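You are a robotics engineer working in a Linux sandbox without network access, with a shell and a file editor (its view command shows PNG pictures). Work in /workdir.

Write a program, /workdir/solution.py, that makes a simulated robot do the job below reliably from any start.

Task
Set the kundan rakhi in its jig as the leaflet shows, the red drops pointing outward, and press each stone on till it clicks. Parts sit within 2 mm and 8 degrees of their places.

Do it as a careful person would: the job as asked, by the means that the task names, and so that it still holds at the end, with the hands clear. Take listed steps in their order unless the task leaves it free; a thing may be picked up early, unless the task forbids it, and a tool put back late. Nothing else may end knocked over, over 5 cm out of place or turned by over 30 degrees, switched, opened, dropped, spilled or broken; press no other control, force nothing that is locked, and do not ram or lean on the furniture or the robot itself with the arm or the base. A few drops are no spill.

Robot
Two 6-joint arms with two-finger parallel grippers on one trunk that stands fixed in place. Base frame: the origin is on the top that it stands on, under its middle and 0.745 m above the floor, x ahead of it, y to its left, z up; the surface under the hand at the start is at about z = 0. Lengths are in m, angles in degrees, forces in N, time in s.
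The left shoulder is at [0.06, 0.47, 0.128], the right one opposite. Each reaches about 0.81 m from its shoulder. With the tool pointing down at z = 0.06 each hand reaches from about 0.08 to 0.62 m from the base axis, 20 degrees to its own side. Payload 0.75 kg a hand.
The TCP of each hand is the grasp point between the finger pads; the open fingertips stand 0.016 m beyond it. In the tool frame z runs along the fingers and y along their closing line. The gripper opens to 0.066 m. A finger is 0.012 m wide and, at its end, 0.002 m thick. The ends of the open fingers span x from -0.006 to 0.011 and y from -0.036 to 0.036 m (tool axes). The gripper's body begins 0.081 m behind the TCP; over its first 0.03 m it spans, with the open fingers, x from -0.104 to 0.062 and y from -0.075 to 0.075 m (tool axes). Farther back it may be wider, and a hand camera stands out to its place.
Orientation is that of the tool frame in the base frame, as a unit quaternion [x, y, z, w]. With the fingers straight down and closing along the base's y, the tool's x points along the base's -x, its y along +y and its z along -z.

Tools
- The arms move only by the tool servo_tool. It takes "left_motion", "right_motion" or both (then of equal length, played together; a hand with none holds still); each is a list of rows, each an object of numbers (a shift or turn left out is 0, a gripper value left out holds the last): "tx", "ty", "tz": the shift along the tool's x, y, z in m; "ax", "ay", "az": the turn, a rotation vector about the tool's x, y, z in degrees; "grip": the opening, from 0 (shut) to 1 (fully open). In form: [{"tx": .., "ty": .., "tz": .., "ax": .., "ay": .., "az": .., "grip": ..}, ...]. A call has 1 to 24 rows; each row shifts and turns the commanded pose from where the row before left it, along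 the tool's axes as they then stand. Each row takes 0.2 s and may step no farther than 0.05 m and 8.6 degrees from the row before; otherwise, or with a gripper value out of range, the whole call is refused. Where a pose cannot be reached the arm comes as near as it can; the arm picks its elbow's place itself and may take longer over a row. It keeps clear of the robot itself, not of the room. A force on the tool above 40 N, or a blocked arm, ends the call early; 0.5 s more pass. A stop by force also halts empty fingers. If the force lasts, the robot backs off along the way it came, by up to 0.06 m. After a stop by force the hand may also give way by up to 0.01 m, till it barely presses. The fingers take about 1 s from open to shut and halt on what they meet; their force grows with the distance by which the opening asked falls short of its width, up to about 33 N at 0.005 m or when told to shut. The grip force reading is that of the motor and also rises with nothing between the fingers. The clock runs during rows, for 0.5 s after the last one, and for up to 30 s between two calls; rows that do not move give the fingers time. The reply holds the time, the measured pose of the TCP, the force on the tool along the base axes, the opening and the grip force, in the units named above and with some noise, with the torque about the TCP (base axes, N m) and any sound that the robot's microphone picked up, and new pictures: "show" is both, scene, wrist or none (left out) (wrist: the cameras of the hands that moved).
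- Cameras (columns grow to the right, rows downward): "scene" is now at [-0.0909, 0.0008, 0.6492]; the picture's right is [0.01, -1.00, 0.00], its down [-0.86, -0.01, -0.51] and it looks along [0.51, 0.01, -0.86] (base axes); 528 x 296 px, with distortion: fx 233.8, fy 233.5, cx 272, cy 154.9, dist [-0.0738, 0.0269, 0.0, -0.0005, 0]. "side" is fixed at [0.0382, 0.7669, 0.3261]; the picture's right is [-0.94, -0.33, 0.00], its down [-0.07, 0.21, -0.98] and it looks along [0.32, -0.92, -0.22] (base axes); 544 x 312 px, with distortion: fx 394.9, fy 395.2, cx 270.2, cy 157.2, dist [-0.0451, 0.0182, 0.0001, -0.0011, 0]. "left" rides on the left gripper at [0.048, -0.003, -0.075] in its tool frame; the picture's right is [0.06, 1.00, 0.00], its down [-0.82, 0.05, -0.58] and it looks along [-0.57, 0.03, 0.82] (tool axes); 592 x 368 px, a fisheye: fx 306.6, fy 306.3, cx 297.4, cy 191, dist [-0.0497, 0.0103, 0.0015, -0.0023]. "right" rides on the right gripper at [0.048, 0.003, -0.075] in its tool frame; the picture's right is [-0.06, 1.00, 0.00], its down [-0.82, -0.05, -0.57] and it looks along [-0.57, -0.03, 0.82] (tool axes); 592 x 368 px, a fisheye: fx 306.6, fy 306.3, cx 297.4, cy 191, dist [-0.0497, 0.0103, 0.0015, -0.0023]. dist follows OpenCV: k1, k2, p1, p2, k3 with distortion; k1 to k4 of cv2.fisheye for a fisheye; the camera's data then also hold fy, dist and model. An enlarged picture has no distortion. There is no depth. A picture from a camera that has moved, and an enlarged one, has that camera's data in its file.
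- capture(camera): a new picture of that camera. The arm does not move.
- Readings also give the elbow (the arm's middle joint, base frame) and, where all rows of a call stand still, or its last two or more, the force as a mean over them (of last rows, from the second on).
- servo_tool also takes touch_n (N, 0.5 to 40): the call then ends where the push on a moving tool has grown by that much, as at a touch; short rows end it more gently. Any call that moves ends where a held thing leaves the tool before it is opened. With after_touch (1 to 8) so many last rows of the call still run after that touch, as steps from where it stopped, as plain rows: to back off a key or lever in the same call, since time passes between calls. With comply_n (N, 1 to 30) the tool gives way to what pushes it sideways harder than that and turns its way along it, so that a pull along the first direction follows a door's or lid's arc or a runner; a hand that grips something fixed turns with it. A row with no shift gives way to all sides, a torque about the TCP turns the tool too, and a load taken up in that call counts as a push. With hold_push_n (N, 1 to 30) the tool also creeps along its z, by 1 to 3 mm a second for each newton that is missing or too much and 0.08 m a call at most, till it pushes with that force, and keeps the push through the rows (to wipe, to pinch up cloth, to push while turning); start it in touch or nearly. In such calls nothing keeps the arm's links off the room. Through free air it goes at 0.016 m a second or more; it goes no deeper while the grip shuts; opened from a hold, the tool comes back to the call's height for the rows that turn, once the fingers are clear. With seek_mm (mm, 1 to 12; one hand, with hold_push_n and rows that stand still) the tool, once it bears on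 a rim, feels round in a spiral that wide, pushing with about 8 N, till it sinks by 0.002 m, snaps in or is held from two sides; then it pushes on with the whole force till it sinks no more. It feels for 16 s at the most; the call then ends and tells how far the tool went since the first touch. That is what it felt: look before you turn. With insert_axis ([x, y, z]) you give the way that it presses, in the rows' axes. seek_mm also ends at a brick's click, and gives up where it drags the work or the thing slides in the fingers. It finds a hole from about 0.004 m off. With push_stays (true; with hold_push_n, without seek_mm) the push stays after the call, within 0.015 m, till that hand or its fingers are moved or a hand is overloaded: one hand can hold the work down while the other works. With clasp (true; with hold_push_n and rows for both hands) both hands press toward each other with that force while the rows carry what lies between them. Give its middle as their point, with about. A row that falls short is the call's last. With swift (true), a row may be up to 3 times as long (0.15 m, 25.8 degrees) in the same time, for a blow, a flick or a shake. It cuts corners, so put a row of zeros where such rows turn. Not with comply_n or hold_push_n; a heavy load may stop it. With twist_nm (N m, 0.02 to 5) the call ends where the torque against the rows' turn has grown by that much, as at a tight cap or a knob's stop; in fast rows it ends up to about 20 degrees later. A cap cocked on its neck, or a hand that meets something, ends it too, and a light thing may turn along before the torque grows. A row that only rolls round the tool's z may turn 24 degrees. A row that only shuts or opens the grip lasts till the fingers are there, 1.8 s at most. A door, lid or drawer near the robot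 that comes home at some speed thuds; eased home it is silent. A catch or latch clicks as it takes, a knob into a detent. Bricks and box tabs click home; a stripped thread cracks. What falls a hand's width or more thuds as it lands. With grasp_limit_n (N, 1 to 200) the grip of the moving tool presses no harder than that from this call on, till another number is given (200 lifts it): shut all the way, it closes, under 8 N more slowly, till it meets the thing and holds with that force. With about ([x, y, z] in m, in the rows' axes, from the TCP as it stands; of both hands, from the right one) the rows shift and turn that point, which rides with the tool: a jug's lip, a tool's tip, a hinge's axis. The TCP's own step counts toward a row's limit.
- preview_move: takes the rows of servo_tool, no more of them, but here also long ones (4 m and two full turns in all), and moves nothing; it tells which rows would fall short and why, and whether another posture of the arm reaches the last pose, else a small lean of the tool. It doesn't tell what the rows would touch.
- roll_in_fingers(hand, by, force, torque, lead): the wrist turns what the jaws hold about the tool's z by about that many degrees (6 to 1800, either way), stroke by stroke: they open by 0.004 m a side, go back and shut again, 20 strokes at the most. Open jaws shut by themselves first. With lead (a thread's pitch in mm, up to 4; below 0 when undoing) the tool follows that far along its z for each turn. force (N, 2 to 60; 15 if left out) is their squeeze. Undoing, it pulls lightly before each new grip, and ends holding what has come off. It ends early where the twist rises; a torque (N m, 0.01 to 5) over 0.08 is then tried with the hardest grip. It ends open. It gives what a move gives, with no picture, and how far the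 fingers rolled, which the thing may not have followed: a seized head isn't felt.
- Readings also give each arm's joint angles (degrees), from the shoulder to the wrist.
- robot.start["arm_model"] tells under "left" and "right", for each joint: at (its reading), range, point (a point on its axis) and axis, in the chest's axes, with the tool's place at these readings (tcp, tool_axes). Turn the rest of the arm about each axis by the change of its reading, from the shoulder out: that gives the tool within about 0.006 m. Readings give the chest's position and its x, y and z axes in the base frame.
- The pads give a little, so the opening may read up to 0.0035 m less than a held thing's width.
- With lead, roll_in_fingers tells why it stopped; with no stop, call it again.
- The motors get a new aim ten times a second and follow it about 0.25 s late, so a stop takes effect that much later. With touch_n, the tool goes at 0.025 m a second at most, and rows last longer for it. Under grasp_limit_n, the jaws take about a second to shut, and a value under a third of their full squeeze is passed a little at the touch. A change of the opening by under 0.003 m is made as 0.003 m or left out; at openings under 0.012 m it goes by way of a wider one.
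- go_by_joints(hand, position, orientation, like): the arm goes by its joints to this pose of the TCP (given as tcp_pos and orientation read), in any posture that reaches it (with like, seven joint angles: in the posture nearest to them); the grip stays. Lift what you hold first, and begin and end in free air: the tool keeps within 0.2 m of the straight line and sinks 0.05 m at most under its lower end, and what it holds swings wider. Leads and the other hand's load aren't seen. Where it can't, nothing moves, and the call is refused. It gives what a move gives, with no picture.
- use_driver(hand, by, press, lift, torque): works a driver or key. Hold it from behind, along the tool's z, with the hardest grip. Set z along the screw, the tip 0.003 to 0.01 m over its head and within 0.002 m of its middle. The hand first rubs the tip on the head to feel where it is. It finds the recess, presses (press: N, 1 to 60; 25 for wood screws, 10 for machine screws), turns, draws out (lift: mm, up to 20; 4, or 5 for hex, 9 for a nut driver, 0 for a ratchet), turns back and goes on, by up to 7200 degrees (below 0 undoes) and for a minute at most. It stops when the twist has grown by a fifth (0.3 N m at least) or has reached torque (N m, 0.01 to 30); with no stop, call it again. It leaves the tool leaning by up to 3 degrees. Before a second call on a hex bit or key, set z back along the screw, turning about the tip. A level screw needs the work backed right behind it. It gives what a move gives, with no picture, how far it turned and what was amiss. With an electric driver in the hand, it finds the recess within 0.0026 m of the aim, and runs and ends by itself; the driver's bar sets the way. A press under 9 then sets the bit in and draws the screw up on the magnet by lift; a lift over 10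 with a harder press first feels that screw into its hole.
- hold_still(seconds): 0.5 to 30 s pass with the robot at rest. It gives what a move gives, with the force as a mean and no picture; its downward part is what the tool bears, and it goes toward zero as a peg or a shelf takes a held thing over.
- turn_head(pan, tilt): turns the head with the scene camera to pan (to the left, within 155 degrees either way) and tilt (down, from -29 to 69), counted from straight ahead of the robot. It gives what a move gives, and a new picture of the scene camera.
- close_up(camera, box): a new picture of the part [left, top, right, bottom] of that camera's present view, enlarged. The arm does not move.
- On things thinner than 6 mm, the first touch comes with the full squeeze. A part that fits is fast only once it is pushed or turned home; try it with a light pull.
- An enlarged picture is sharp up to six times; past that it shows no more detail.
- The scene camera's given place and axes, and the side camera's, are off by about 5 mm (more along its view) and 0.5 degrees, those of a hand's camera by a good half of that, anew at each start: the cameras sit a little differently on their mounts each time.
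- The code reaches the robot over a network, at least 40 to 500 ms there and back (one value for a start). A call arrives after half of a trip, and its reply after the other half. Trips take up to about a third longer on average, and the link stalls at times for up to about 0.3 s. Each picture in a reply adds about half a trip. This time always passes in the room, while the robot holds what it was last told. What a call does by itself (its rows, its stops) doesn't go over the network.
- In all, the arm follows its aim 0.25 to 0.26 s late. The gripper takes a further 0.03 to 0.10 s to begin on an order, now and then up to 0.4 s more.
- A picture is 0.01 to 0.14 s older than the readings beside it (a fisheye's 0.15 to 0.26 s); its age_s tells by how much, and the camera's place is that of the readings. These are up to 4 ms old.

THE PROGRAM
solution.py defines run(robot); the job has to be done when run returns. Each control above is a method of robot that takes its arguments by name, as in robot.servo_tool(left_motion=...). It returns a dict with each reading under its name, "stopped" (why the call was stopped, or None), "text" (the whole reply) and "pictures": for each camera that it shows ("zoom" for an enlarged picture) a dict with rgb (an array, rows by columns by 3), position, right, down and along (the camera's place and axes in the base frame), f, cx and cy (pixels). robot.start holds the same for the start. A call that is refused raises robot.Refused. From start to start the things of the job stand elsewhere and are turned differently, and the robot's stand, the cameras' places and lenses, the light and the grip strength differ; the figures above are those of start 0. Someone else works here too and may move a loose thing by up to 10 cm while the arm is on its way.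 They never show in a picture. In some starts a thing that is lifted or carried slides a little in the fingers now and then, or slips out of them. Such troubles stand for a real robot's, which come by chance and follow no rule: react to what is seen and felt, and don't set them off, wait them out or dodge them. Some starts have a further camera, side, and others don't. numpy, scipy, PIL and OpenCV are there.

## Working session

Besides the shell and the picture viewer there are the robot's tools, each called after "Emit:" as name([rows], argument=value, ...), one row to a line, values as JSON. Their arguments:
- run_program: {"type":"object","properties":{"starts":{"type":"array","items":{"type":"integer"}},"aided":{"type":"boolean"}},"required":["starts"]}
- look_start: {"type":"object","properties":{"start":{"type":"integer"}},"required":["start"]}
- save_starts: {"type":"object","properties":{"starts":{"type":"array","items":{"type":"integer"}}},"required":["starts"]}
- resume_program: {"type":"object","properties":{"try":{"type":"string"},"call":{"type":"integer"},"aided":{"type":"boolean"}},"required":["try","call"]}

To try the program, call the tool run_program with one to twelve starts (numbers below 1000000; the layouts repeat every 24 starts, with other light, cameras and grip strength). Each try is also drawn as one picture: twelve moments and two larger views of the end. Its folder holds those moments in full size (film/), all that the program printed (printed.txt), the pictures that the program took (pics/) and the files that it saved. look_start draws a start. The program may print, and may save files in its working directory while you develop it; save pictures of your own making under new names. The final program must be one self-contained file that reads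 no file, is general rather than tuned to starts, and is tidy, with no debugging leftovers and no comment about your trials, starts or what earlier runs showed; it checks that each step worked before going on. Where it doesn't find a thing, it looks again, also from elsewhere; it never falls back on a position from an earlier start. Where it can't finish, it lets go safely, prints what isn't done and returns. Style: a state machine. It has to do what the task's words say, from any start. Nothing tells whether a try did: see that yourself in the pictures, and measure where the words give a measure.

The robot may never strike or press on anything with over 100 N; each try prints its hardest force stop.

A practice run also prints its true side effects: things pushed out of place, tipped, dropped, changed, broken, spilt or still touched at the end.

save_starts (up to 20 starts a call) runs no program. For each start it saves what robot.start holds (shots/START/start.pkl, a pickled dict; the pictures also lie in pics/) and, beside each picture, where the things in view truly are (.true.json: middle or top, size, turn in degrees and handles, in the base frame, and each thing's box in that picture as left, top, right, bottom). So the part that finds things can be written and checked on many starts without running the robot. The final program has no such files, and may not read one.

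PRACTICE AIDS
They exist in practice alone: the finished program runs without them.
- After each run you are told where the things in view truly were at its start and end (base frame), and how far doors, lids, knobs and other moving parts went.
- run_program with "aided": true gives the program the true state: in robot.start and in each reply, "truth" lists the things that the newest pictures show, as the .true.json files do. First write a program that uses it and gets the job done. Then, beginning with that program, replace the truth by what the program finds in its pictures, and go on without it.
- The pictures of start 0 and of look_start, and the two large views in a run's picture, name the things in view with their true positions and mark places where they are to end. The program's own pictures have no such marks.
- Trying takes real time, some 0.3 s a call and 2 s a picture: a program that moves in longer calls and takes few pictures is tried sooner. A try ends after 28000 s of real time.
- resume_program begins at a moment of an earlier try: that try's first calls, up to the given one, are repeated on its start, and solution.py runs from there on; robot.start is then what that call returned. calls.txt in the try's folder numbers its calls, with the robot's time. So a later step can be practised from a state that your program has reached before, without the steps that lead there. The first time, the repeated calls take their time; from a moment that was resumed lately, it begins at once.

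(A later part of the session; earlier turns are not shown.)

View /workdir/runs/015_start9/film.png

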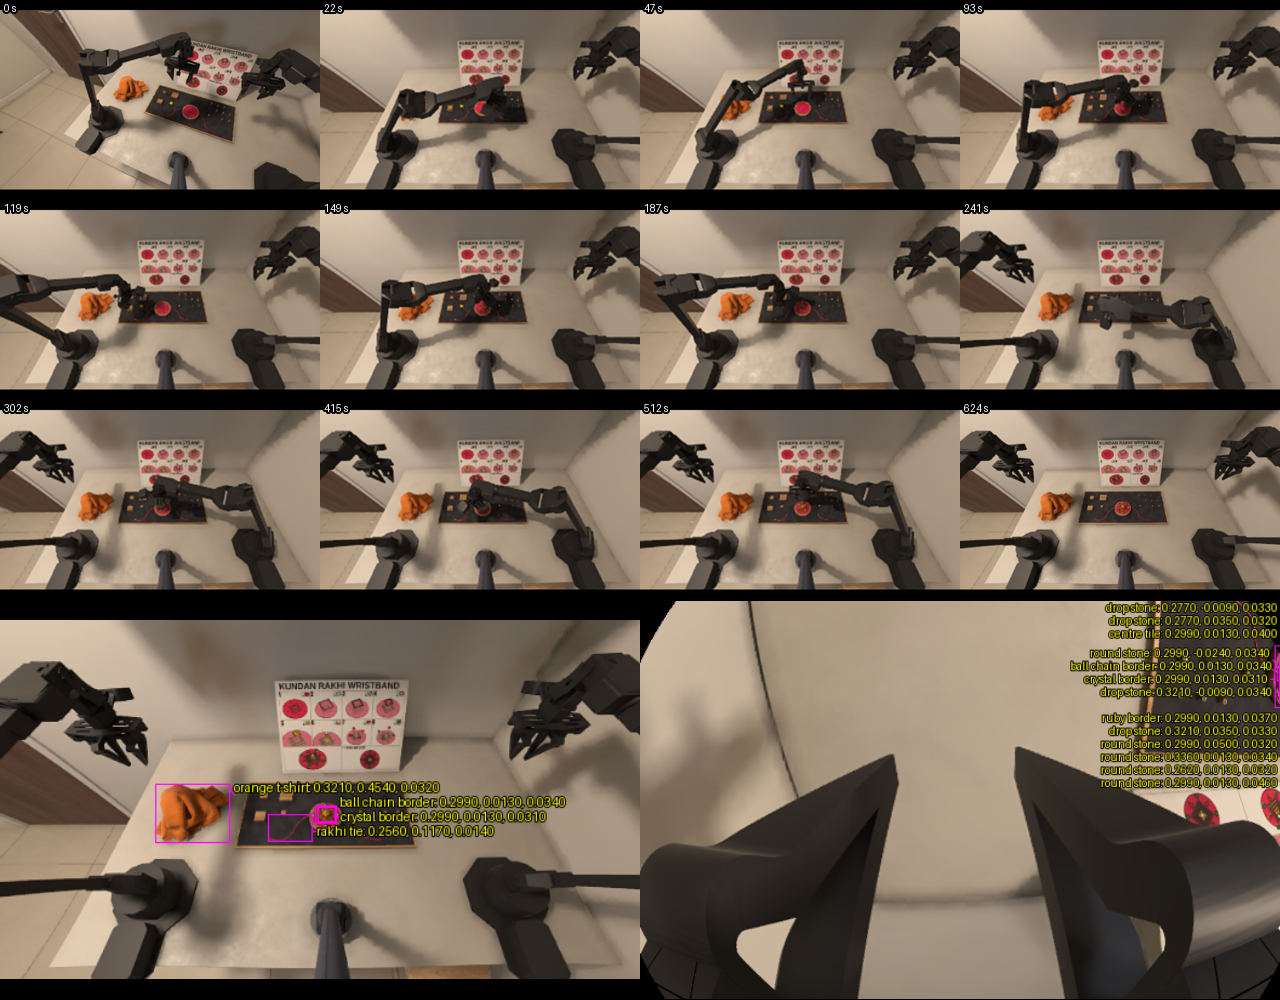

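```bash
cd /workdir && tail -42 runs/015_start8/notes.txt | cut -c1-170; echo; grep -v "cal \|settled\|choose\|take\|bring\|inspect\|release\|between\|near\|width" runs/015_start0/notes.txt | cut -c1-200 | tail -128
```

```text
[0 0s] survey crystal border
[8 5s]   jig [ 354.44 -142.26   19.  ] 24
[8 5s] choose crystal border
[8 5s]   plan right 5.9 4.5 [439.57 -14.56  20.  ] tilt 8
[8 5s] calibrate crystal border
[10 11s]    cal0 [-8.41  5.43 -2.8   0.52  0.45 -1.44] 0.85 187
[10 11s]    refit 0.85 187
[13 19s]    cal [ 2.46  6.69  1.35 -0.65 -0.37  0.05] 0.75 224
[15 23s]    cal [ 0.31 -0.33  2.72 -0.26 -0.42  0.07] 0.97 279
[17 28s]    cal [ 0.3  -0.91 -0.45  0.53  0.44  0.09] 0.85 245
[19 31s]    cal [-0.83  0.43  0.27  0.55  0.2  -0.17] 0.91 281
[21 36s]    cal [-0.13 -0.07  0.12  0.43  0.08 -0.04] 0.89 259
[23 40s]    cal [-0.03  0.1   0.08 -0.13 -0.02 -0.07] 0.91 252
[26 47s]    cal [ 0.29 -0.51  0.09 -0.24 -0.01 -0.07] 0.8 232
[28 51s]    cal [-0.21 -0.08  0.15 -0.    0.09 -0.1 ] 0.89 260
[30 54s]    cal [-0.22  0.14 -0.33 -0.16 -0.07 -0.  ] 0.99 261
[34 63s]    fingers [-0.39 -0.23 -0.64  0.1   0.06 -0.35] 0.89 140
[36 65s]    fingers [ 0.02 -0.12 -0.58 -0.04 -0.23 -0.36] 0.89 205
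[36 65s]   offsets [-0.87 -0.12  0.23 -0.74  0.06 -1.39] mount [ 2.51  2.4  -0.57 -0.25 -0.26  0.13] B [ 353.31 -141.63   26.2    -0.     -0.     -1.08]
[36 65s] choose crystal border
[36 65s]   plan right 3.8 4.5 [438.44 -13.94  19.2 ] tilt 8
[36 65s] locate crystal border
[39 72s]    locate [ 4.29  1.21  0.16 -0.25 -0.35  0.11] 0.88 635
[39 72s] take crystal border
[41 73s]    near [-0.32  0.71  0.94 -0.32 -0.25  0.13] 0.78 840
[45 79s]   settled 1.3 2 [-0.13  0.15 -0.11] [ 0.26 -0.44 -0.11]
[46 79s]    between [ 0.41 -0.6  -0.58 -0.54 -0.28 -0.19] 0.8 861
[47 80s]    width -1.4
[47 80s] bring crystal border
[51 88s]    held [ 0.09 -0.57 -0.59 -0.26  0.16 -0.49] 0.72 730
[52 88s]    backing [-0.62 -0.19  0.04 -0.1   0.03 -0.08] 0.94 217
[61 98s]   settled 1.3 3 [0.04 0.45 0.69] [-0.14 -0.28 -0.03]
[62 98s]    held [-0.02  0.52 -0.37  0.27 -0.15  0.03] 0.72 750
[63 98s]    backing [ 0.16 -0.07 -0.32 -0.16 -0.06  0.  ] 0.92 226
[63 98s]    hover [ 0.43  0.25  6.14  0.   -0.4   0.02]
[63 98s] lower crystal border
[64 99s]    push 0 [-0.3  -0.32  0.57  0.15 -0.14  0.15] 2.7
[64 99s] release crystal border
[67 108s] inspect crystal border
[68 108s]    backing [-3.45 -2.95  0.   -0.04  0.05  0.02] 0.08 24
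[68 108s] SETBACK the backing is not where it was
[68 108s] finish crystal border

[210 344s]    backing [-0.31 -0.02 -0.   -0.21  0.05  0.02] 0.82 190
[210 344s]    hover [ 0.04 -0.08  5.49  1.69 -0.75  0.71]
[210 344s] press white stone
[211 347s]    push 0 [-0.3   0.03 15.01  1.48 -0.46  0.05] -2.9
[212 348s]    push 3 [-1.35 -1.24  8.73  0.79  0.   -0.01] -2.2
[213 349s]    push 6 [-1.97 -2.07  4.13  0.26  0.4  -0.02] 3.2
[214 351s]    push 9 [-2.07 -2.07  3.73  0.26  0.4  -0.02] 6.0
[215 352s]    push 12 [-2.32 -1.86  2.95  0.22  0.51 -0.27] 13.6
[216 353s]    push 15 [-1.76 -1.98 -1.41  0.03  0.68 -0.39] 10.7
[217 354s]    push 18 [-1.6  -2.17 -2.38 -0.01  0.79 -0.43] 13.7
[218 356s]    push 21 [-1.56 -2.52 -3.64 -0.2   0.96 -0.43] 18.7
[219 357s]    push 24 [-1.49 -2.41 -3.91  0.04  1.31 -0.66] 21.9
[220 358s]   heard snap
[220 358s]    push 27 [-1.63 -2.68 -5.09  0.1   1.46 -0.41] 29.4
[221 360s]    relaxed [-1.   -1.95 -0.12 -0.14  0.49 -0.18] -3.0
[225 365s]    backing [ 0.86 -0.35 -0.16 -0.08 -0.08  0.22] 0.82 231
[226 365s]    SEATED [-0.2  -0.05  0.6   0.64 -1.04  0.85] 0.65 82
[226 365s]   plan right 6.4 0.4 [ 406.35 -125.62   20.55] tilt 16
[226 365s] locate red drop stone
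[228 370s]    locate [-4.19 -0.58  0.91  0.04 -0.02 -0.08] 0.9 178
[238 384s]    held [-0.42  0.34  0.5   0.05 -0.23 -0.2 ] 0.86 214
[239 384s]    backing [-0.08  0.17 -0.4   0.   -0.07 -0.12] 0.85 139
[250 398s]    held [-0.07  0.3   0.02 -0.03  0.12  0.24] 0.84 186
[251 398s]    backing [-0.41 -0.12  0.25 -0.04 -0.04  0.13] 0.88 130
[251 398s]    hover [ 0.1  -0.3   4.71 -0.06  0.06  0.11]
[251 398s] press red drop stone
[252 400s]    push 0 [ 0.62  0.16  3.43  0.07 -0.07  0.22] -0.9
[253 401s]    push 3 [-0.26 -0.09  1.84  0.14  0.04 -0.03] 1.0
[254 403s]    push 6 [-2.02 -0.87  1.8   0.43  0.41  0.01] 0.8
[255 404s]    push 9 [-1.93 -1.03  1.3   0.55  0.38 -0.13] 9.1
[256 405s]    push 12 [-1.84 -1.07  1.24  0.76  0.54 -0.2 ] 10.7
[257 406s]   heard snap
[257 406s]    push 15 [-1.61 -1.37  0.54  0.89  0.5  -0.34] 13.3
[258 408s]    relaxed [-1.44 -1.41  0.87  0.36  0.21 -0.16] -2.5
[262 413s]    backing [-0.3  -0.58 -0.    0.01 -0.07 -1.56] 0.8 143
[263 413s]    SEATED [-0.2  -0.06  0.45 -0.16  0.22  1.11] 0.81 223
[263 413s]   plan right 2.7 0.4 [ 318.09 -166.34   20.4 ] tilt 4
[263 413s] locate red drop stone
[265 418s]    locate [-4.25  0.37  0.79 -0.06 -0.04  1.66] 0.7 145
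[277 434s]    held [-0.56  0.06 -0.38 -0.04  0.07  0.8 ] 0.63 176
[278 434s]    backing [ 0.17 -0.03  0.11  0.02 -0.05 -0.3 ] 0.9 131
[283 441s]    held [-0.05  0.19  0.41  0.1  -0.39  0.11] 0.64 191
[284 441s]    backing [ 0.13  0.07 -0.16 -0.03 -0.08 -0.06] 0.9 124
[284 441s]    hover [-0.14  0.31  6.36 -0.29 -0.49  0.09]
[284 441s] press red drop stone
[285 443s]    push 0 [-0.37  0.28  1.43  0.32  0.22  0.08] 1.2
[286 444s]    push 3 [ 0.19 -0.61  1.19  0.37  0.11  0.06] 0.9
[287 446s]    push 6 [ 0.27 -0.6   1.04  0.46 -0.1   0.21] 6.5
[288 447s]    push 9 [ 0.41 -0.77  0.88  0.66 -0.27  0.29] 6.3
[289 448s]    push 12 [ 0.43 -1.08  0.91  0.58 -0.69  0.19] 6.4
[290 449s]   heard snap
[290 449s]    push 15 [ 0.22 -0.96  0.06  0.68 -0.9   0.54] 13.1
[291 451s]    relaxed [-0.06 -1.08  1.8   0.26  0.06  0.07] -4.8
[295 456s]    backing [ 0.03 -0.01  0.29  0.01 -0.15 -1.84] 0.87 163
[296 456s]    SEATED [-0.19  0.    0.76  0.18 -0.57  1.04] 0.65 208
[296 456s]   plan right 7.6 0.4 [362.27 -86.07  20.64] tilt 12
[296 456s] locate red drop stone
[299 466s]    locate [-3.73 -0.74  0.07 -0.1   0.28  3.36] 0.71 147
[311 488s]    held [ 0.31 -0.29  1.91  0.26  3.01 -0.46] 0.52 167
[312 488s]    backing [-0.62 -0.07  0.24  0.02 -0.09  0.03] 0.91 109
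[316 493s]    held [-0.21  0.1  -1.03  0.01  0.32  0.22] 0.53 159
[317 493s]    backing [-0.02 -0.32  0.13  0.04 -0.05 -0.12] 0.94 92
[317 493s]    hover [ 0.16 -0.19  5.4  -0.04  0.83  0.31]
[317 493s] press red drop stone
[318 495s]    push 0 [ 0.07  0.15  1.98 -0.16 -0.27 -0.05] 0.2
[319 497s]    push 3 [-0.37  0.39  1.48 -0.39  0.16  0.21] 2.6
[320 498s]    push 6 [-0.51  0.69  1.31 -0.46  0.52  0.46] 3.7
[321 499s]    push 9 [-0.58  0.98  1.   -0.63  1.1   0.69] 4.1
[322 500s]   heard snap
[322 500s]    push 12 [-0.58  0.97  0.16 -1.04  1.68  0.87] 10.5
[323 502s]    relaxed [-0.31  0.55  1.83 -0.29 -0.06  0.18] -3.7
[327 507s]    backing [ 0.13 -0.26 -0.21  0.03 -0.07  0.41] 0.84 134
[328 507s]    SEATED [-0.22  0.07  0.69  0.68  1.64  2.15] 0.61 183
[328 507s]   plan right 1.3 0.0 [405.35 -46.61  20.8 ] tilt 4
[328 507s] locate red drop stone
[331 518s]    locate [-2.18 -0.54  0.85 -0.08  0.21  3.5 ] 0.82 163
[346 541s]    held [-0.52 -0.2  -0.43 -0.07  4.84  0.18] 0.63 153
[347 541s]    backing [ 0.31 -0.35  0.03 -0.24  0.07 -0.33] 0.87 123
[357 553s]    held [-0.35 -0.16 -0.84 -0.02 -0.55 -0.17] 0.71 215
[358 553s]    backing [-0.36  0.12  0.13 -0.24  0.11  0.08] 0.9 98
[358 553s]    hover [-0.57  0.14  4.44  0.22 -0.78 -0.26]
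[358 553s] press red drop stone
[359 556s]    push 0 [ 0.03  1.22  1.16  0.12 -0.03 -0.14] 0.6
[360 557s]    push 3 [ 0.07  1.25  1.05  0.01  0.01 -0.15] -0.4
[361 558s]    push 6 [ 0.02  1.1   0.13 -0.06  0.15 -0.16] 5.0
[362 560s]    push 9 [ 0.02  1.1   0.13 -0.06  0.16 -0.01] 5.9
[363 561s]   heard snap
[363 561s]    push 12 [ 0.13  1.07 -1.07 -0.17  0.2   0.09] 5.1
[364 562s]    relaxed [ 0.19  1.45 -0.14 -0.25 -0.02  0.1 ] -5.6
[368 567s]    backing [ 0.36 -0.1  -0.13 -0.33  0.01  1.59] 0.81 158
[369 567s]    SEATED [-0.06  0.08  0.2   0.18  2.65 -1.32] 0.85 246
[369 567s]   plan left 3.8 1.6 [320.   -48.31  22.  ] tilt 8
[370 575s] locate green stone
[372 580s]    locate [-3.55 -1.75  0.63  0.34  0.33 -0.35] 0.86 146
[390 604s]    held [ 0.57 -0.46 -1.05 -0.27  0.36 -0.03] 0.55 119
[391 604s]    backing [ 0.09 -1.78 -0.01 -0.02 -0.03 -1.68] 0.88 154
[398 612s]    held [ 0.3   0.14 -0.1   0.15 -0.01  0.19] 0.61 134
[399 612s]    backing [-0.13 -0.18 -0.32 -0.02  0.03 -0.13] 0.89 131
[399 612s]    hover [ 0.25  0.31  5.81  0.16  0.12 -0.36]
[399 612s] press green stone
[400 614s]    push 0 [ 0.52  0.4   2.22 -0.06  0.2  -0.13] 3.7
[401 616s]    push 3 [ 0.5   0.24  1.61 -0.1   0.23  0.32] 8.5
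[402 617s]   heard snap
[402 617s]    push 6 [0.17 0.44 0.75 0.   0.46 0.2 ] 13.5
[403 618s]    relaxed [ 0.3   0.79  0.78  0.09  0.21 -0.01] 2.9
[407 623s]    backing [-0.02  0.74 -0.08  0.01  0.06  0.13] 0.82 151
[408 623s]    SEATED [-0.07  0.23  0.71 -0.27 -0.11 -0.06] 0.59 140
[408 623s]   plan right 9.3 1.1 [ 360.79 -166.94   20.84] tilt 16
[409 629s] locate green stone
[411 634s]    locate [-3.03 -0.04  0.27 -0.18  0.12  1.21] 0.84 140
[422 650s]    held [ 0.04  0.39 -0.55 -1.13  1.54 -0.36] 0.64 120
[423 650s]    backing [-0.44  0.82 -0.52  0.01 -0.03  0.18] 0.94 114
[435 664s]    held [ 0.21 -1.17  0.3  -0.7  -0.93 -0.21] 0.6 114
[436 664s]    backing [ 0.06 -0.03 -0.09  0.   -0.04  0.11] 0.97 114
[436 664s]    hover [-0.1  -0.81  6.39 -0.92 -1.11 -0.41]
[436 664s] press green stone
[437 666s]    push 0 [-0.36 -1.19  7.27  0.4  -0.66  0.21] -2.7
[438 668s]    push 3 [-0.55 -1.19  7.19  0.39 -0.55  0.23] 1.7
[439 669s]    push 6 [-2.32 -3.95  5.3  -0.33  0.02  0.3 ] 2.1
[440 670s]    push 9 [-2.7  -4.26  4.75 -0.69 -0.11  0.4 ] 7.4
[441 671s]    push 12 [-3.04 -4.44  3.44 -0.93 -0.14  0.53] 12.3
[442 672s]    push 15 [-3.08 -4.25  2.7  -1.31 -0.27  0.71] 14.7
[443 674s]    push 18 [-3.36 -4.36  2.48 -1.55 -0.29  0.85] 19.2
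[444 675s]    push 21 [-3.87 -4.81  0.88 -1.8  -0.21  0.99] 22.8
[445 676s]    push 24 [-4.59 -5.   -1.93 -2.41 -0.01  1.19] 24.1
[446 677s]    push 27 [-5.06 -4.97 -2.02 -2.67  0.08  1.42] 23.8
[447 679s] SETBACK stopped in row 2 (right hand): the force on the tool passed its limit at 40 N (the readings are from after the stop); the commanded pose is now the measured one
[447 679s] finish green stone
```

```bash
cd /workdir && ls && wc -l src/* && cat src/a_geometry.py src/b_shapes.py src/c_vision.py
```

```text
__pycache__
an10.py
an11.py
an12.py
an13.py
an6.py
an7.py
an8.py
an9.py
b2.py
build.sh
bundle.pkl
bundle.py
dev.py
f2.py
mont.py
old
ov.py
p1.py
pics
plot.py
rec.py
runs
s1.py
s2.py
s3.py
shots
solution.py
src
start0
x1.py
x2.py
x3.py
x4.py
x5.py
   80 src/a_geometry.py
  158 src/b_shapes.py
  221 src/c_vision.py
  252 src/d_arm.py
   66 src/e_survey.py
   70 src/f_plan.py
  291 src/g_job.py
 1138 total
"""Sets the kundan rakhi in its jig, part by part in the leaflet's order.

Lengths are in millimetres; poses are 4 x 4 matrices. Every position comes from
fitting a model of the thing to an enlarged picture of a hand camera.
"""
from dataclasses import dataclass, field
from functools import cached_property
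from itertools import product

import cv2
import numpy as np
from scipy.spatial.transform import Rotation

DEGREE = np.pi / 180


# ------------------------------------------------------------------ geometry

def pose(rotation=np.eye(3), at=(0, 0, 0)):
    matrix = np.eye(4)
    matrix[:3, :3] = rotation
    matrix[:3, 3] = at
    return matrix


def shift(x=0.0, y=0.0, z=0.0):
    return pose(at=(x, y, z))


def motion(vector):
    """The pose for three shifts and a rotation vector."""
    return pose(cv2.Rodrigues(np.array(vector[3:], float))[0], vector[:3])


def vector_of(matrix):
    return np.r_[matrix[:3, 3], Rotation.from_matrix(matrix[:3, :3]).as_rotvec()]


def turn(x=0.0, y=0.0, z=0.0):
    """The pose for a rotation vector in degrees."""
    return motion([0, 0, 0, x * DEGREE, y * DEGREE, z * DEGREE])


def inverse(matrix):
    return pose(matrix[:3, :3].T, -matrix[:3, :3].T @ matrix[:3, 3])


def carry(matrix, points):
    return np.asarray(points, float) @ matrix[:3, :3].T + matrix[:3, 3]


def adjoint(matrix):
    """Carries a small motion from a frame into the frame in which its pose is given."""
    rotation = matrix[:3, :3]
    lever = np.cross(matrix[:3, 3], rotation.T).T
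    return np.block([[rotation, lever], [np.zeros((3, 3)), rotation]])


def heading(matrix):
    return np.arctan2(matrix[1, 0] - matrix[0, 1], matrix[0, 0] + matrix[1, 1]) / DEGREE


def lean(matrix):
    return np.arccos(np.clip(matrix[2, 2], -1, 1)) / DEGREE


def levelled(matrix):
    return shift(*matrix[:3, 3]) @ turn(z=heading(matrix))


def spread(shifts, turns):
    """A covariance from three shifts (mm) and three turns (degrees)."""
    return np.diag(np.r_[np.ones(3) * shifts, np.ones(3) * turns * DEGREE] ** 2)


def wrapped(angle, period=360.0):
    return (angle + period / 2) % period - period / 2


DOWN = turn(y=180)


# -------------------------------------------------------------------- shapes

# What a surface looks like in any light: log(green / blue), log(red / green), log(brightness).
TONES = {
    "mat": (0, 0, 0), "table": (0, 0, 1), "finger": (0, 0, 0), "wood": (0.4, 0.3, 0.8),
    "gold": (0.85, 0.3, 0.5), "felt": (-0.7, 1.5, 0.5), "red": (-0.2, 1.3, 0.3),
    "white": (0, 0, 1), "green": (0.7, -0.9, 0.3), "unknown": (np.nan,) * 3,
}


@dataclass
class Solid:
    """A convex piece; the outline of a traced one is looked for in pictures."""
    corners: np.ndarray
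    surface: str
    traced: bool = True


def moved(solids, matrix):
    return [Solid(carry(matrix, s.corners), s.surface, s.traced) for s in solids]


def untraced(solids):
    return [Solid(s.corners, s.surface, False) for s in solids]


def circle(radius, count=32):
    angles = np.arange(count) * 2 * np.pi / count
    return radius * np.c_[np.cos(angles), np.sin(angles)]


def square(half):
    return half * np.array([[1.0, 1], [-1, 1], [-1, -1], [1, -1]])


def pear(radius, tip):
    start = np.arccos(radius / tip)
    angles = np.linspace(start, 2 * np.pi - start, 24)
    return np.vstack([radius * np.c_[np.cos(angles), np.sin(angles)], [tip, 0]])


def loft(surface, *layers, at=(0, 0), traced=True):
    """The solid spanned by outlines at given heights."""
    return Solid(np.vstack([np.c_[outline + at, np.full(len(outline), height)]
                            for outline, height in layers]), surface, traced)


def row_of_gems(half, count):
    side = np.c_[np.full(count - 1, half), np.linspace(-half, half, count)[:-1], np.zeros(count - 1)]
    return np.vstack([carry(turn(z=90 * k), side)[:, :2] for k in range(4)])


def frame_shape(outer, inner, height):
    bar = np.array([[outer, outer], [outer, -outer], [inner, inner], [inner, -inner]])
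    return [solid for k in range(4)
            for solid in moved([loft("gold", (bar, 0), (bar, height))], turn(z=90 * k))]


def gem_border(outer, inner, height, row, count, radius, girdle, top, surface):
    gem = circle(radius, 8)
    return frame_shape(outer, inner, height) + [
        loft(surface, (gem, height), (gem, girdle), (0.55 * gem, top), at=at) for at in row_of_gems(row, count)]


def chain_border():
    ball = [(circle(0.85 * np.cos(rise), 10), 3.94 + 0.85 * np.sin(rise)) for rise in (-0.3, 0.2, 0.7, 1.2)]
    rows = np.vstack([row_of_gems(16.46, 16), row_of_gems(14.28, 14)])
    return frame_shape(17.28, 13.57, 3.69) + [loft("gold", *ball, at=at) for at in rows]


def stone_shape(cup, gem, surface):
    return [loft("gold", (cup, 0), (cup, 5.6)), loft(surface, (gem, 5.93), (gem, 6.25), (0.52 * gem, STONE_TOP))]


def finger_shape(width):
    """Both fingers in the tool frame."""
    tip = product((8.74, -1.17), (0, 1.13), [15.9])
    root = product((20.0, -19.8), (5.2, 26.0), [-40])
    corners = np.array([*tip, *root]) + [0, width / 2, 0]
    return [Solid(corners * [1, side, 1], "finger") for side in (1, -1)]


FINGERTIP = np.array([3.8, 0, 15.9])
FELT_HEIGHT = 27.0
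STEP = 3.2
STEP_HALVES = (16.5, 12.2, 7.9)
STUD_HEIGHT = 3.3
POST_TOP = 13.3
STUD_RADII = {"drop": 28.25, "green": 37.25}
DISC_RADIUS = 42.85
STONE_TOP = 8.2


def backing_shape():
    """The backing in its jig; z is 0 on the felt, x runs through a green stone's stud."""
    def stud(at, foot):
        return loft("gold", (circle(1.9, 16), foot), (circle(1.9, 16), foot + STUD_HEIGHT - 0.7),
                    (circle(1.3, 16), foot + STUD_HEIGHT), at=at)

    diamond = turn(z=45)
    disc = circle(DISC_RADIUS, 96)
    solids = [loft("wood", (circle(50, 48), -3), traced=False), loft("felt", (disc, 0), (disc, -2.6))]
    for k in range(4):
        lug = square(1) * [2.5, 10.5] + [45.3, 0]
        tie = square(1) * [6, 3] + [48, 0]
        solids += moved([loft("unknown", (lug, -3), (lug, 1), traced=False)], turn(z=45 + 90 * k))
        solids += moved([loft("unknown", (tie, -3), (tie, 0.5), traced=False)], turn(z=90 * k))
        solids += moved([stud((STUD_RADII["green"], 0), 0)], turn(z=90 * k))
        solids += moved([stud((STUD_RADII["drop"], 0), 0)], turn(z=45 + 90 * k))
    for level, half in enumerate(STEP_HALVES, 1):
        solids += moved([loft("felt", (square(half), level * STEP), traced=False)], diamond)
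    post = loft("gold", (square(2.6), 3 * STEP), (square(2.6), POST_TOP - 0.6), (square(2), POST_TOP))
    return solids + moved([post], diamond) + [stud((0, 0), POST_TOP)]


BACKING = backing_shape()


@dataclass
class Kind:
    """A kind of part. Its frame lies in its underside, on the axis of its hole."""
    name: str
    shape: list
    surface: str
    half: float
    period: float
    hover: float
    tips: tuple

    @property
    def is_stone(self):
        return self.name.endswith("stone")


CRYSTAL = Kind("crystal border", gem_border(22.13, 17.88, 2.96, 20.02, 11, 1.7, 3.66, 5.27, "white"),
               "white", half=22.1, period=90, hover=5.5, tips=(0, 0, 1.0))
CHAIN = Kind("ball chain border", chain_border(), "gold", half=17.3, period=90, hover=5.5, tips=(0, 0, 1.2))
RUBY = Kind("ruby border", gem_border(12.98, 9.18, 3.14, 11.13, 7, 1.83, 3.46, 4.96, "red"),
            "red", half=13.0, period=90, hover=5.5, tips=(0, 0, 1.0))
TILE = Kind("centre tile", gem_border(8.65, 2.88, 4.04, 7.21, 8, 0.71, 4.37, 4.87, "red"),
            "gold", half=8.6, period=90, hover=8.5, tips=(0, 0, 1.5))
WHITE = Kind("white stone", stone_shape(circle(5.22), circle(4.33, 8), "white"),
             "white", half=5.2, period=45, hover=5.5, tips=(0, 0, 2.2))
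DROP = Kind("red drop stone", stone_shape(pear(5.2, 10.42), pear(4.27, 8.41), "red"),
            "red", half=5.2, period=360, hover=6.0, tips=(2, 0, 2.0))
GREEN = Kind("green stone", stone_shape(circle(5.22), circle(4.33, 8), "green"),
             "green", half=5.2, period=45, hover=6.0, tips=(0, 0, 2.0))

# The leaflet: each part with its place on the backing.
LEAFLET = [
    *((kind, shift(z=level * STEP) @ turn(z=45)) for level, kind in enumerate((CRYSTAL, CHAIN, RUBY, TILE))),
    (WHITE, shift(z=POST_TOP)),
    *((DROP, turn(z=angle) @ shift(STUD_RADII["drop"])) for angle in (45, -45, 135, -135)),
    *((GREEN, turn(z=angle) @ shift(STUD_RADII["green"])) for angle in (0, 90, -90, 180)),
]
KINDS = dict(crystal=CRYSTAL, chain=CHAIN, ruby=RUBY, tile=TILE, white=WHITE, drop=DROP, green=GREEN)  #D


# -------------------------------------------------------------------- vision

class View:
    """An enlarged picture with the pose of its camera."""

    def __init__(self, picture):
        self.focal = picture["f"]
        self.centre = np.array([picture["cx"], picture["cy"]])
        self.size = np.array(picture["rgb"].shape[1::-1])
        self.camera = camera_pose(picture)
        self.colour = cv2.GaussianBlur(picture["rgb"].astype(np.float32), (0, 0), 1.0)
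        red, green, blue = np.log(self.colour + 10).transpose(2, 0, 1)
        self.tone = np.dstack([green - blue, red - green, (red + green + blue) / 3])

    def project(self, points):
        """Pixels of points in the base frame."""
        seen = carry(inverse(self.camera), points)
        return seen[..., :2] / np.maximum(seen[..., 2:], 5) * self.focal + self.centre

    def on_level(self, pixel, height):
        """The point at a given height that a pixel shows."""
        ray = self.camera[:3, :3] @ np.r_[(pixel - self.centre) / self.focal, 1]
        return self.camera[:3, 3] + ray * (height - self.camera[2, 3]) / ray[2]

    def pixels_per_mm(self, point):
        return self.focal / carry(inverse(self.camera), point)[2]

    @cached_property
    def slopes(self):
        """Gradients of the tones at half size, by tone and direction."""
        small = cv2.pyrDown(self.tone)
        return np.array([[cv2.Sobel(small[..., k], -1, dx, 1 - dx, scale=1 / 8) for dx in (1, 0)]
                         for k in range(3)])


def camera_pose(picture):
    axes = np.array([picture["right"], picture["down"], picture["along"]]).T
    return pose(Rotation.from_matrix(axes).as_matrix(), np.array(picture["position"]) * 1000)


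def box_around(lens, camera, point, radius):
    """The part of a camera's picture that holds what lies within a radius of a point."""
    seen = carry(inverse(camera), point)
    angle = np.arctan2(np.hypot(*seen[:2]), seen[2])
    spot = angle if lens.get("model") == "fisheye" else np.tan(min(angle, 1.1))
    spot *= 1 + np.dot(lens.get("dist", [0, 0])[:2], spot ** np.array([2, 4]))
    middle = [lens["cx"], lens["cy"]] + lens["f"] * spot * seen[:2] / np.hypot(*seen[:2])
    size = np.array(lens["rgb"].shape[1::-1])
    half = int(np.clip(lens["f"] * np.arctan2(radius, np.linalg.norm(seen)), 40, size.min() / 2))
    middle = np.clip(np.round(middle), half, size - half).astype(int)
    return np.r_[middle - half, middle + half].tolist()


@dataclass
class Outline:
    """Points on the visible outline of solids, with the change of tone expected across each."""
    points: np.ndarray
    pixels: np.ndarray
    normals: np.ndarray
    channels: np.ndarray
    contrasts: np.ndarray


def outline_of(view, solids, ground="mat", spacing=4.0):
    solids = sorted(solids, key=lambda s: s.corners[:, 2].max())
    corners = np.vstack([s.corners for s in solids])
    pixels = view.project(corners)
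    labels = np.zeros(view.size[::-1], np.int32)
    samples, first = [np.zeros((0, 6))], 0
    for label, solid in enumerate(solids, 1):
        own = pixels[first:first + len(solid.corners)]
        if (own.max(0) > 0).all() and (own.min(0) < view.size).all():
            hull = first + cv2.convexHull(own.astype(np.float32), returnPoints=False)[:, 0]
            cv2.fillConvexPoly(labels, np.round(pixels[hull] * 16).astype(np.int32), label, cv2.LINE_8, 4)
            if solid.traced:
                after = np.roll(hull, -1)
                sides = pixels[after] - pixels[hull]
                lengths = np.hypot(*sides.T)
                ends = np.r_[0, np.cumsum(lengths)]
                count = max(6, int(ends[-1] / spacing))
                along = (np.arange(count) + 0.5) * ends[-1] / count
                side = np.searchsorted(ends, along) - 1
                share = (along - ends[side]) / lengths[side]
                normals = sides[side, ::-1] * [1, -1] / lengths[side, None]
                samples.append(np.c_[np.full(count, label), hull[side], after[side], share, normals])
        first += len(solid.corners)
    samples = np.vstack(samples)
    label, start, end = samples[:, :3].astype(int).T
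    points = corners[start] + (corners[end] - corners[start]) * samples[:, 3:4]
    normals, at = samples[:, 4:], view.project(points)

    def label_at(distance):
        x, y = np.clip(np.round(at + normals * distance), 0, view.size - 1).astype(int).T
        return labels[y, x]

    tones = np.array([TONES[ground]] + [TONES[s.surface] for s in solids])
    beyond = label_at(2)
    change = tones[beyond] - tones[label]
    channels = np.where(abs(change[:, 0]) >= 0.3, 0, np.where(abs(change[:, 1]) >= 0.6, 1, 2))
    contrasts = change[np.arange(len(change)), channels]
    keep = ((at > 6) & (at < view.size - 7)).all(1) & (abs(contrasts) > 0.2)
    keep &= (label_at(-2) == label) & (beyond < label)
    keep &= (tones[label_at(-3.5)] == tones[label]).all(1) & (tones[label_at(3.5)] == tones[beyond]).all(1)
    return Outline(points[keep], at[keep], normals[keep], channels[keep], contrasts[keep])


def profiles(image, pixels, normals, steps):
    """The image along each normal."""
    tangents = normals[:, ::-1] * [1, -1]
    total = 0
    for aside in (-1, 1):
        at = ((pixels + aside * tangents)[:, None] + normals[:, None] * steps[:, None]).astype(np.float32)
        total = total + cv2.remap(image, at[..., 0], at[..., 1], cv2.INTER_LINEAR,
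                                  borderMode=cv2.BORDER_REPLICATE)
    return total / 2


def peak_of(slope, weight):
    """Place and height of the best peak in each row, counted from the row's middle."""
    rows = np.arange(len(slope))
    inner = slope[:, 1:-1]
    merit = np.where((inner >= slope[:, :-2]) & (inner > slope[:, 2:]), weight, 0)
    best = merit.argmax(1) + 1
    before, top, after = slope[rows, best - 1], slope[rows, best], slope[rows, best + 1]
    nudge = np.clip(0.5 * (before - after) / np.minimum(before - 2 * top + after, -1e-9), -0.5, 0.5)
    return best + nudge - (slope.shape[1] - 1) / 2, np.where(merit.max(1) > 0, top, 0)


def edges_near(view, outline, reach):
    """How far each edge lies from the outline, in pixels, and how clear it is."""
    rows = np.arange(len(outline.pixels))
    steps = np.arange(-reach - 2.0, reach + 3)
    tone = profiles(view.tone, outline.pixels, outline.normals, steps)[rows, :, outline.channels]
    slope = (tone[:, 2:] - tone[:, :-2]) / 2 / outline.contrasts[:, None]
    nearness = np.exp(-0.5 * (steps[2:-2] / reach) ** 2)
    gaps, strength = peak_of(slope, np.minimum(slope[:, 1:-1], 0.25) * nearness)

    # Tones shift an edge toward its darker side; the colours themselves place it truly.
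    colour = profiles(view.colour, outline.pixels + outline.normals * gaps[:, None],
                      outline.normals, np.arange(-4.0, 5))
    inside, outside = colour[:, 0], colour[:, -1]
    outer = outside / np.maximum(np.linalg.norm(outside, axis=1, keepdims=True), 1e-6)
    own = inside - outer * (inside * outer).sum(1, keepdims=True)
    own = np.where(outline.channels[:, None] == 2, inside - outside, own)
    amount = np.einsum("nsc,nc->ns", colour, own)
    slope = amount[:, :-2] - amount[:, 2:]
    nudge, height = peak_of(slope, slope[:, 1:-1])
    clear = np.where((strength > 0.05) & (height > 0), np.minimum(strength / 0.15, 1), 0)
    return gaps + np.where(clear > 0, nudge, 0), clear


def best_shift(view, outline, reach):
    """The shift in pixels, up to reach, that lays the outline best on edges, and its merit."""
    half = int(reach / 2) + 1
    if len(outline.pixels) < 12:
        return np.zeros(2), 0.0
    slopes = np.pad(view.slopes, [(0, 0), (0, 0), (half, half), (half, half)])
    chosen = np.arange(0, len(outline.pixels), max(1, len(outline.pixels) // 150))
    merit = 0
    for k in chosen:
        x, y = np.round(outline.pixels[k] / 2).astype(int)
        window = slopes[outline.channels[k], :, y:y + 2 * half + 1, x:x + 2 * half + 1]
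        normal = (outline.normals[k] / outline.contrasts[k]).astype(np.float32)
        merit = merit + np.clip(window[0] * normal[0] + window[1] * normal[1], -0.1, 0.2)
    _, best, _, at = cv2.minMaxLoc(merit)
    return 2.0 * (np.array(at) - half), best / len(chosen) / 0.2


@dataclass
class Fit:
    pose: np.ndarray
    information: np.ndarray
    support: float
    edges: int


EDGE_NOISE = 1.5


def fit_shape(view, shape, guess, covariance, around=(), ground="mat", start=None, reaches=(8, 5, 3, 3)):
    """The pose at which a shape's outline lies on the picture's edges, given a guess and its covariance."""
    place = guess if start is None else start
    prior = np.linalg.inv(covariance)
    for reach in reaches:
        outline = outline_of(view, moved(shape, place) + untraced(around), ground)
        if len(outline.pixels) < 12:
            return Fit(place, np.zeros((6, 6)), 0.0, 0)
        gaps, clear = edges_near(view, outline, reach)
        goals = outline.pixels + outline.normals * gaps[:, None]
        points = carry(inverse(place), outline.points)
        for round_ in range(4):
            relative = inverse(view.camera) @ place
            seen = carry(relative, points)
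            flat = seen[:, :2] / seen[:, 2:]
            misses = ((flat * view.focal + view.centre - goals) * outline.normals).sum(1)
            pull = np.c_[outline.normals, -(flat * outline.normals).sum(1)] * view.focal / seen[:, 2:]
            pull = pull @ relative[:3, :3]
            jacobian = np.c_[pull, np.cross(points, pull)]
            scale = max(1.0, reach / (2 + round_))
            weights = clear / (1 + (misses / scale) ** 2) ** 2 / EDGE_NOISE ** 2
            information = jacobian.T @ (jacobian * weights[:, None])
            gradient = jacobian.T @ (weights * misses) + prior @ vector_of(inverse(guess) @ place)
            place = place @ motion(-np.linalg.solve(information + prior, gradient))
    on_edge = (clear > 0) & (abs(misses) < 1.5)
    return Fit(place, information, on_edge.mean(), on_edge.sum())


def find_shape(view, shape, guess, covariance, reach, headings=(0,), rises=(0,), around=(), ground="mat"):
    """As fit_shape, after a search within reach (mm) of the guess over given turns and heights."""
    middle = guess[:3, 3]
    trials = []
    for angle, rise in product(headings, rises):
        trial = shift(*view.on_level(view.project(middle), middle[2] + rise) - middle) @ guess @ turn(z=angle)
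        outline = outline_of(view, moved(shape, trial) + untraced(around), ground)
        step, merit = best_shift(view, outline, reach * view.pixels_per_mm(middle))
        found = view.on_level(view.project(middle) + step, trial[2, 3])
        trials.append((merit, pose(trial[:3, :3], found)))
    start = max(trials, key=lambda trial: trial[0])[1]
    return fit_shape(view, shape, guess, covariance, around, ground, start)
```

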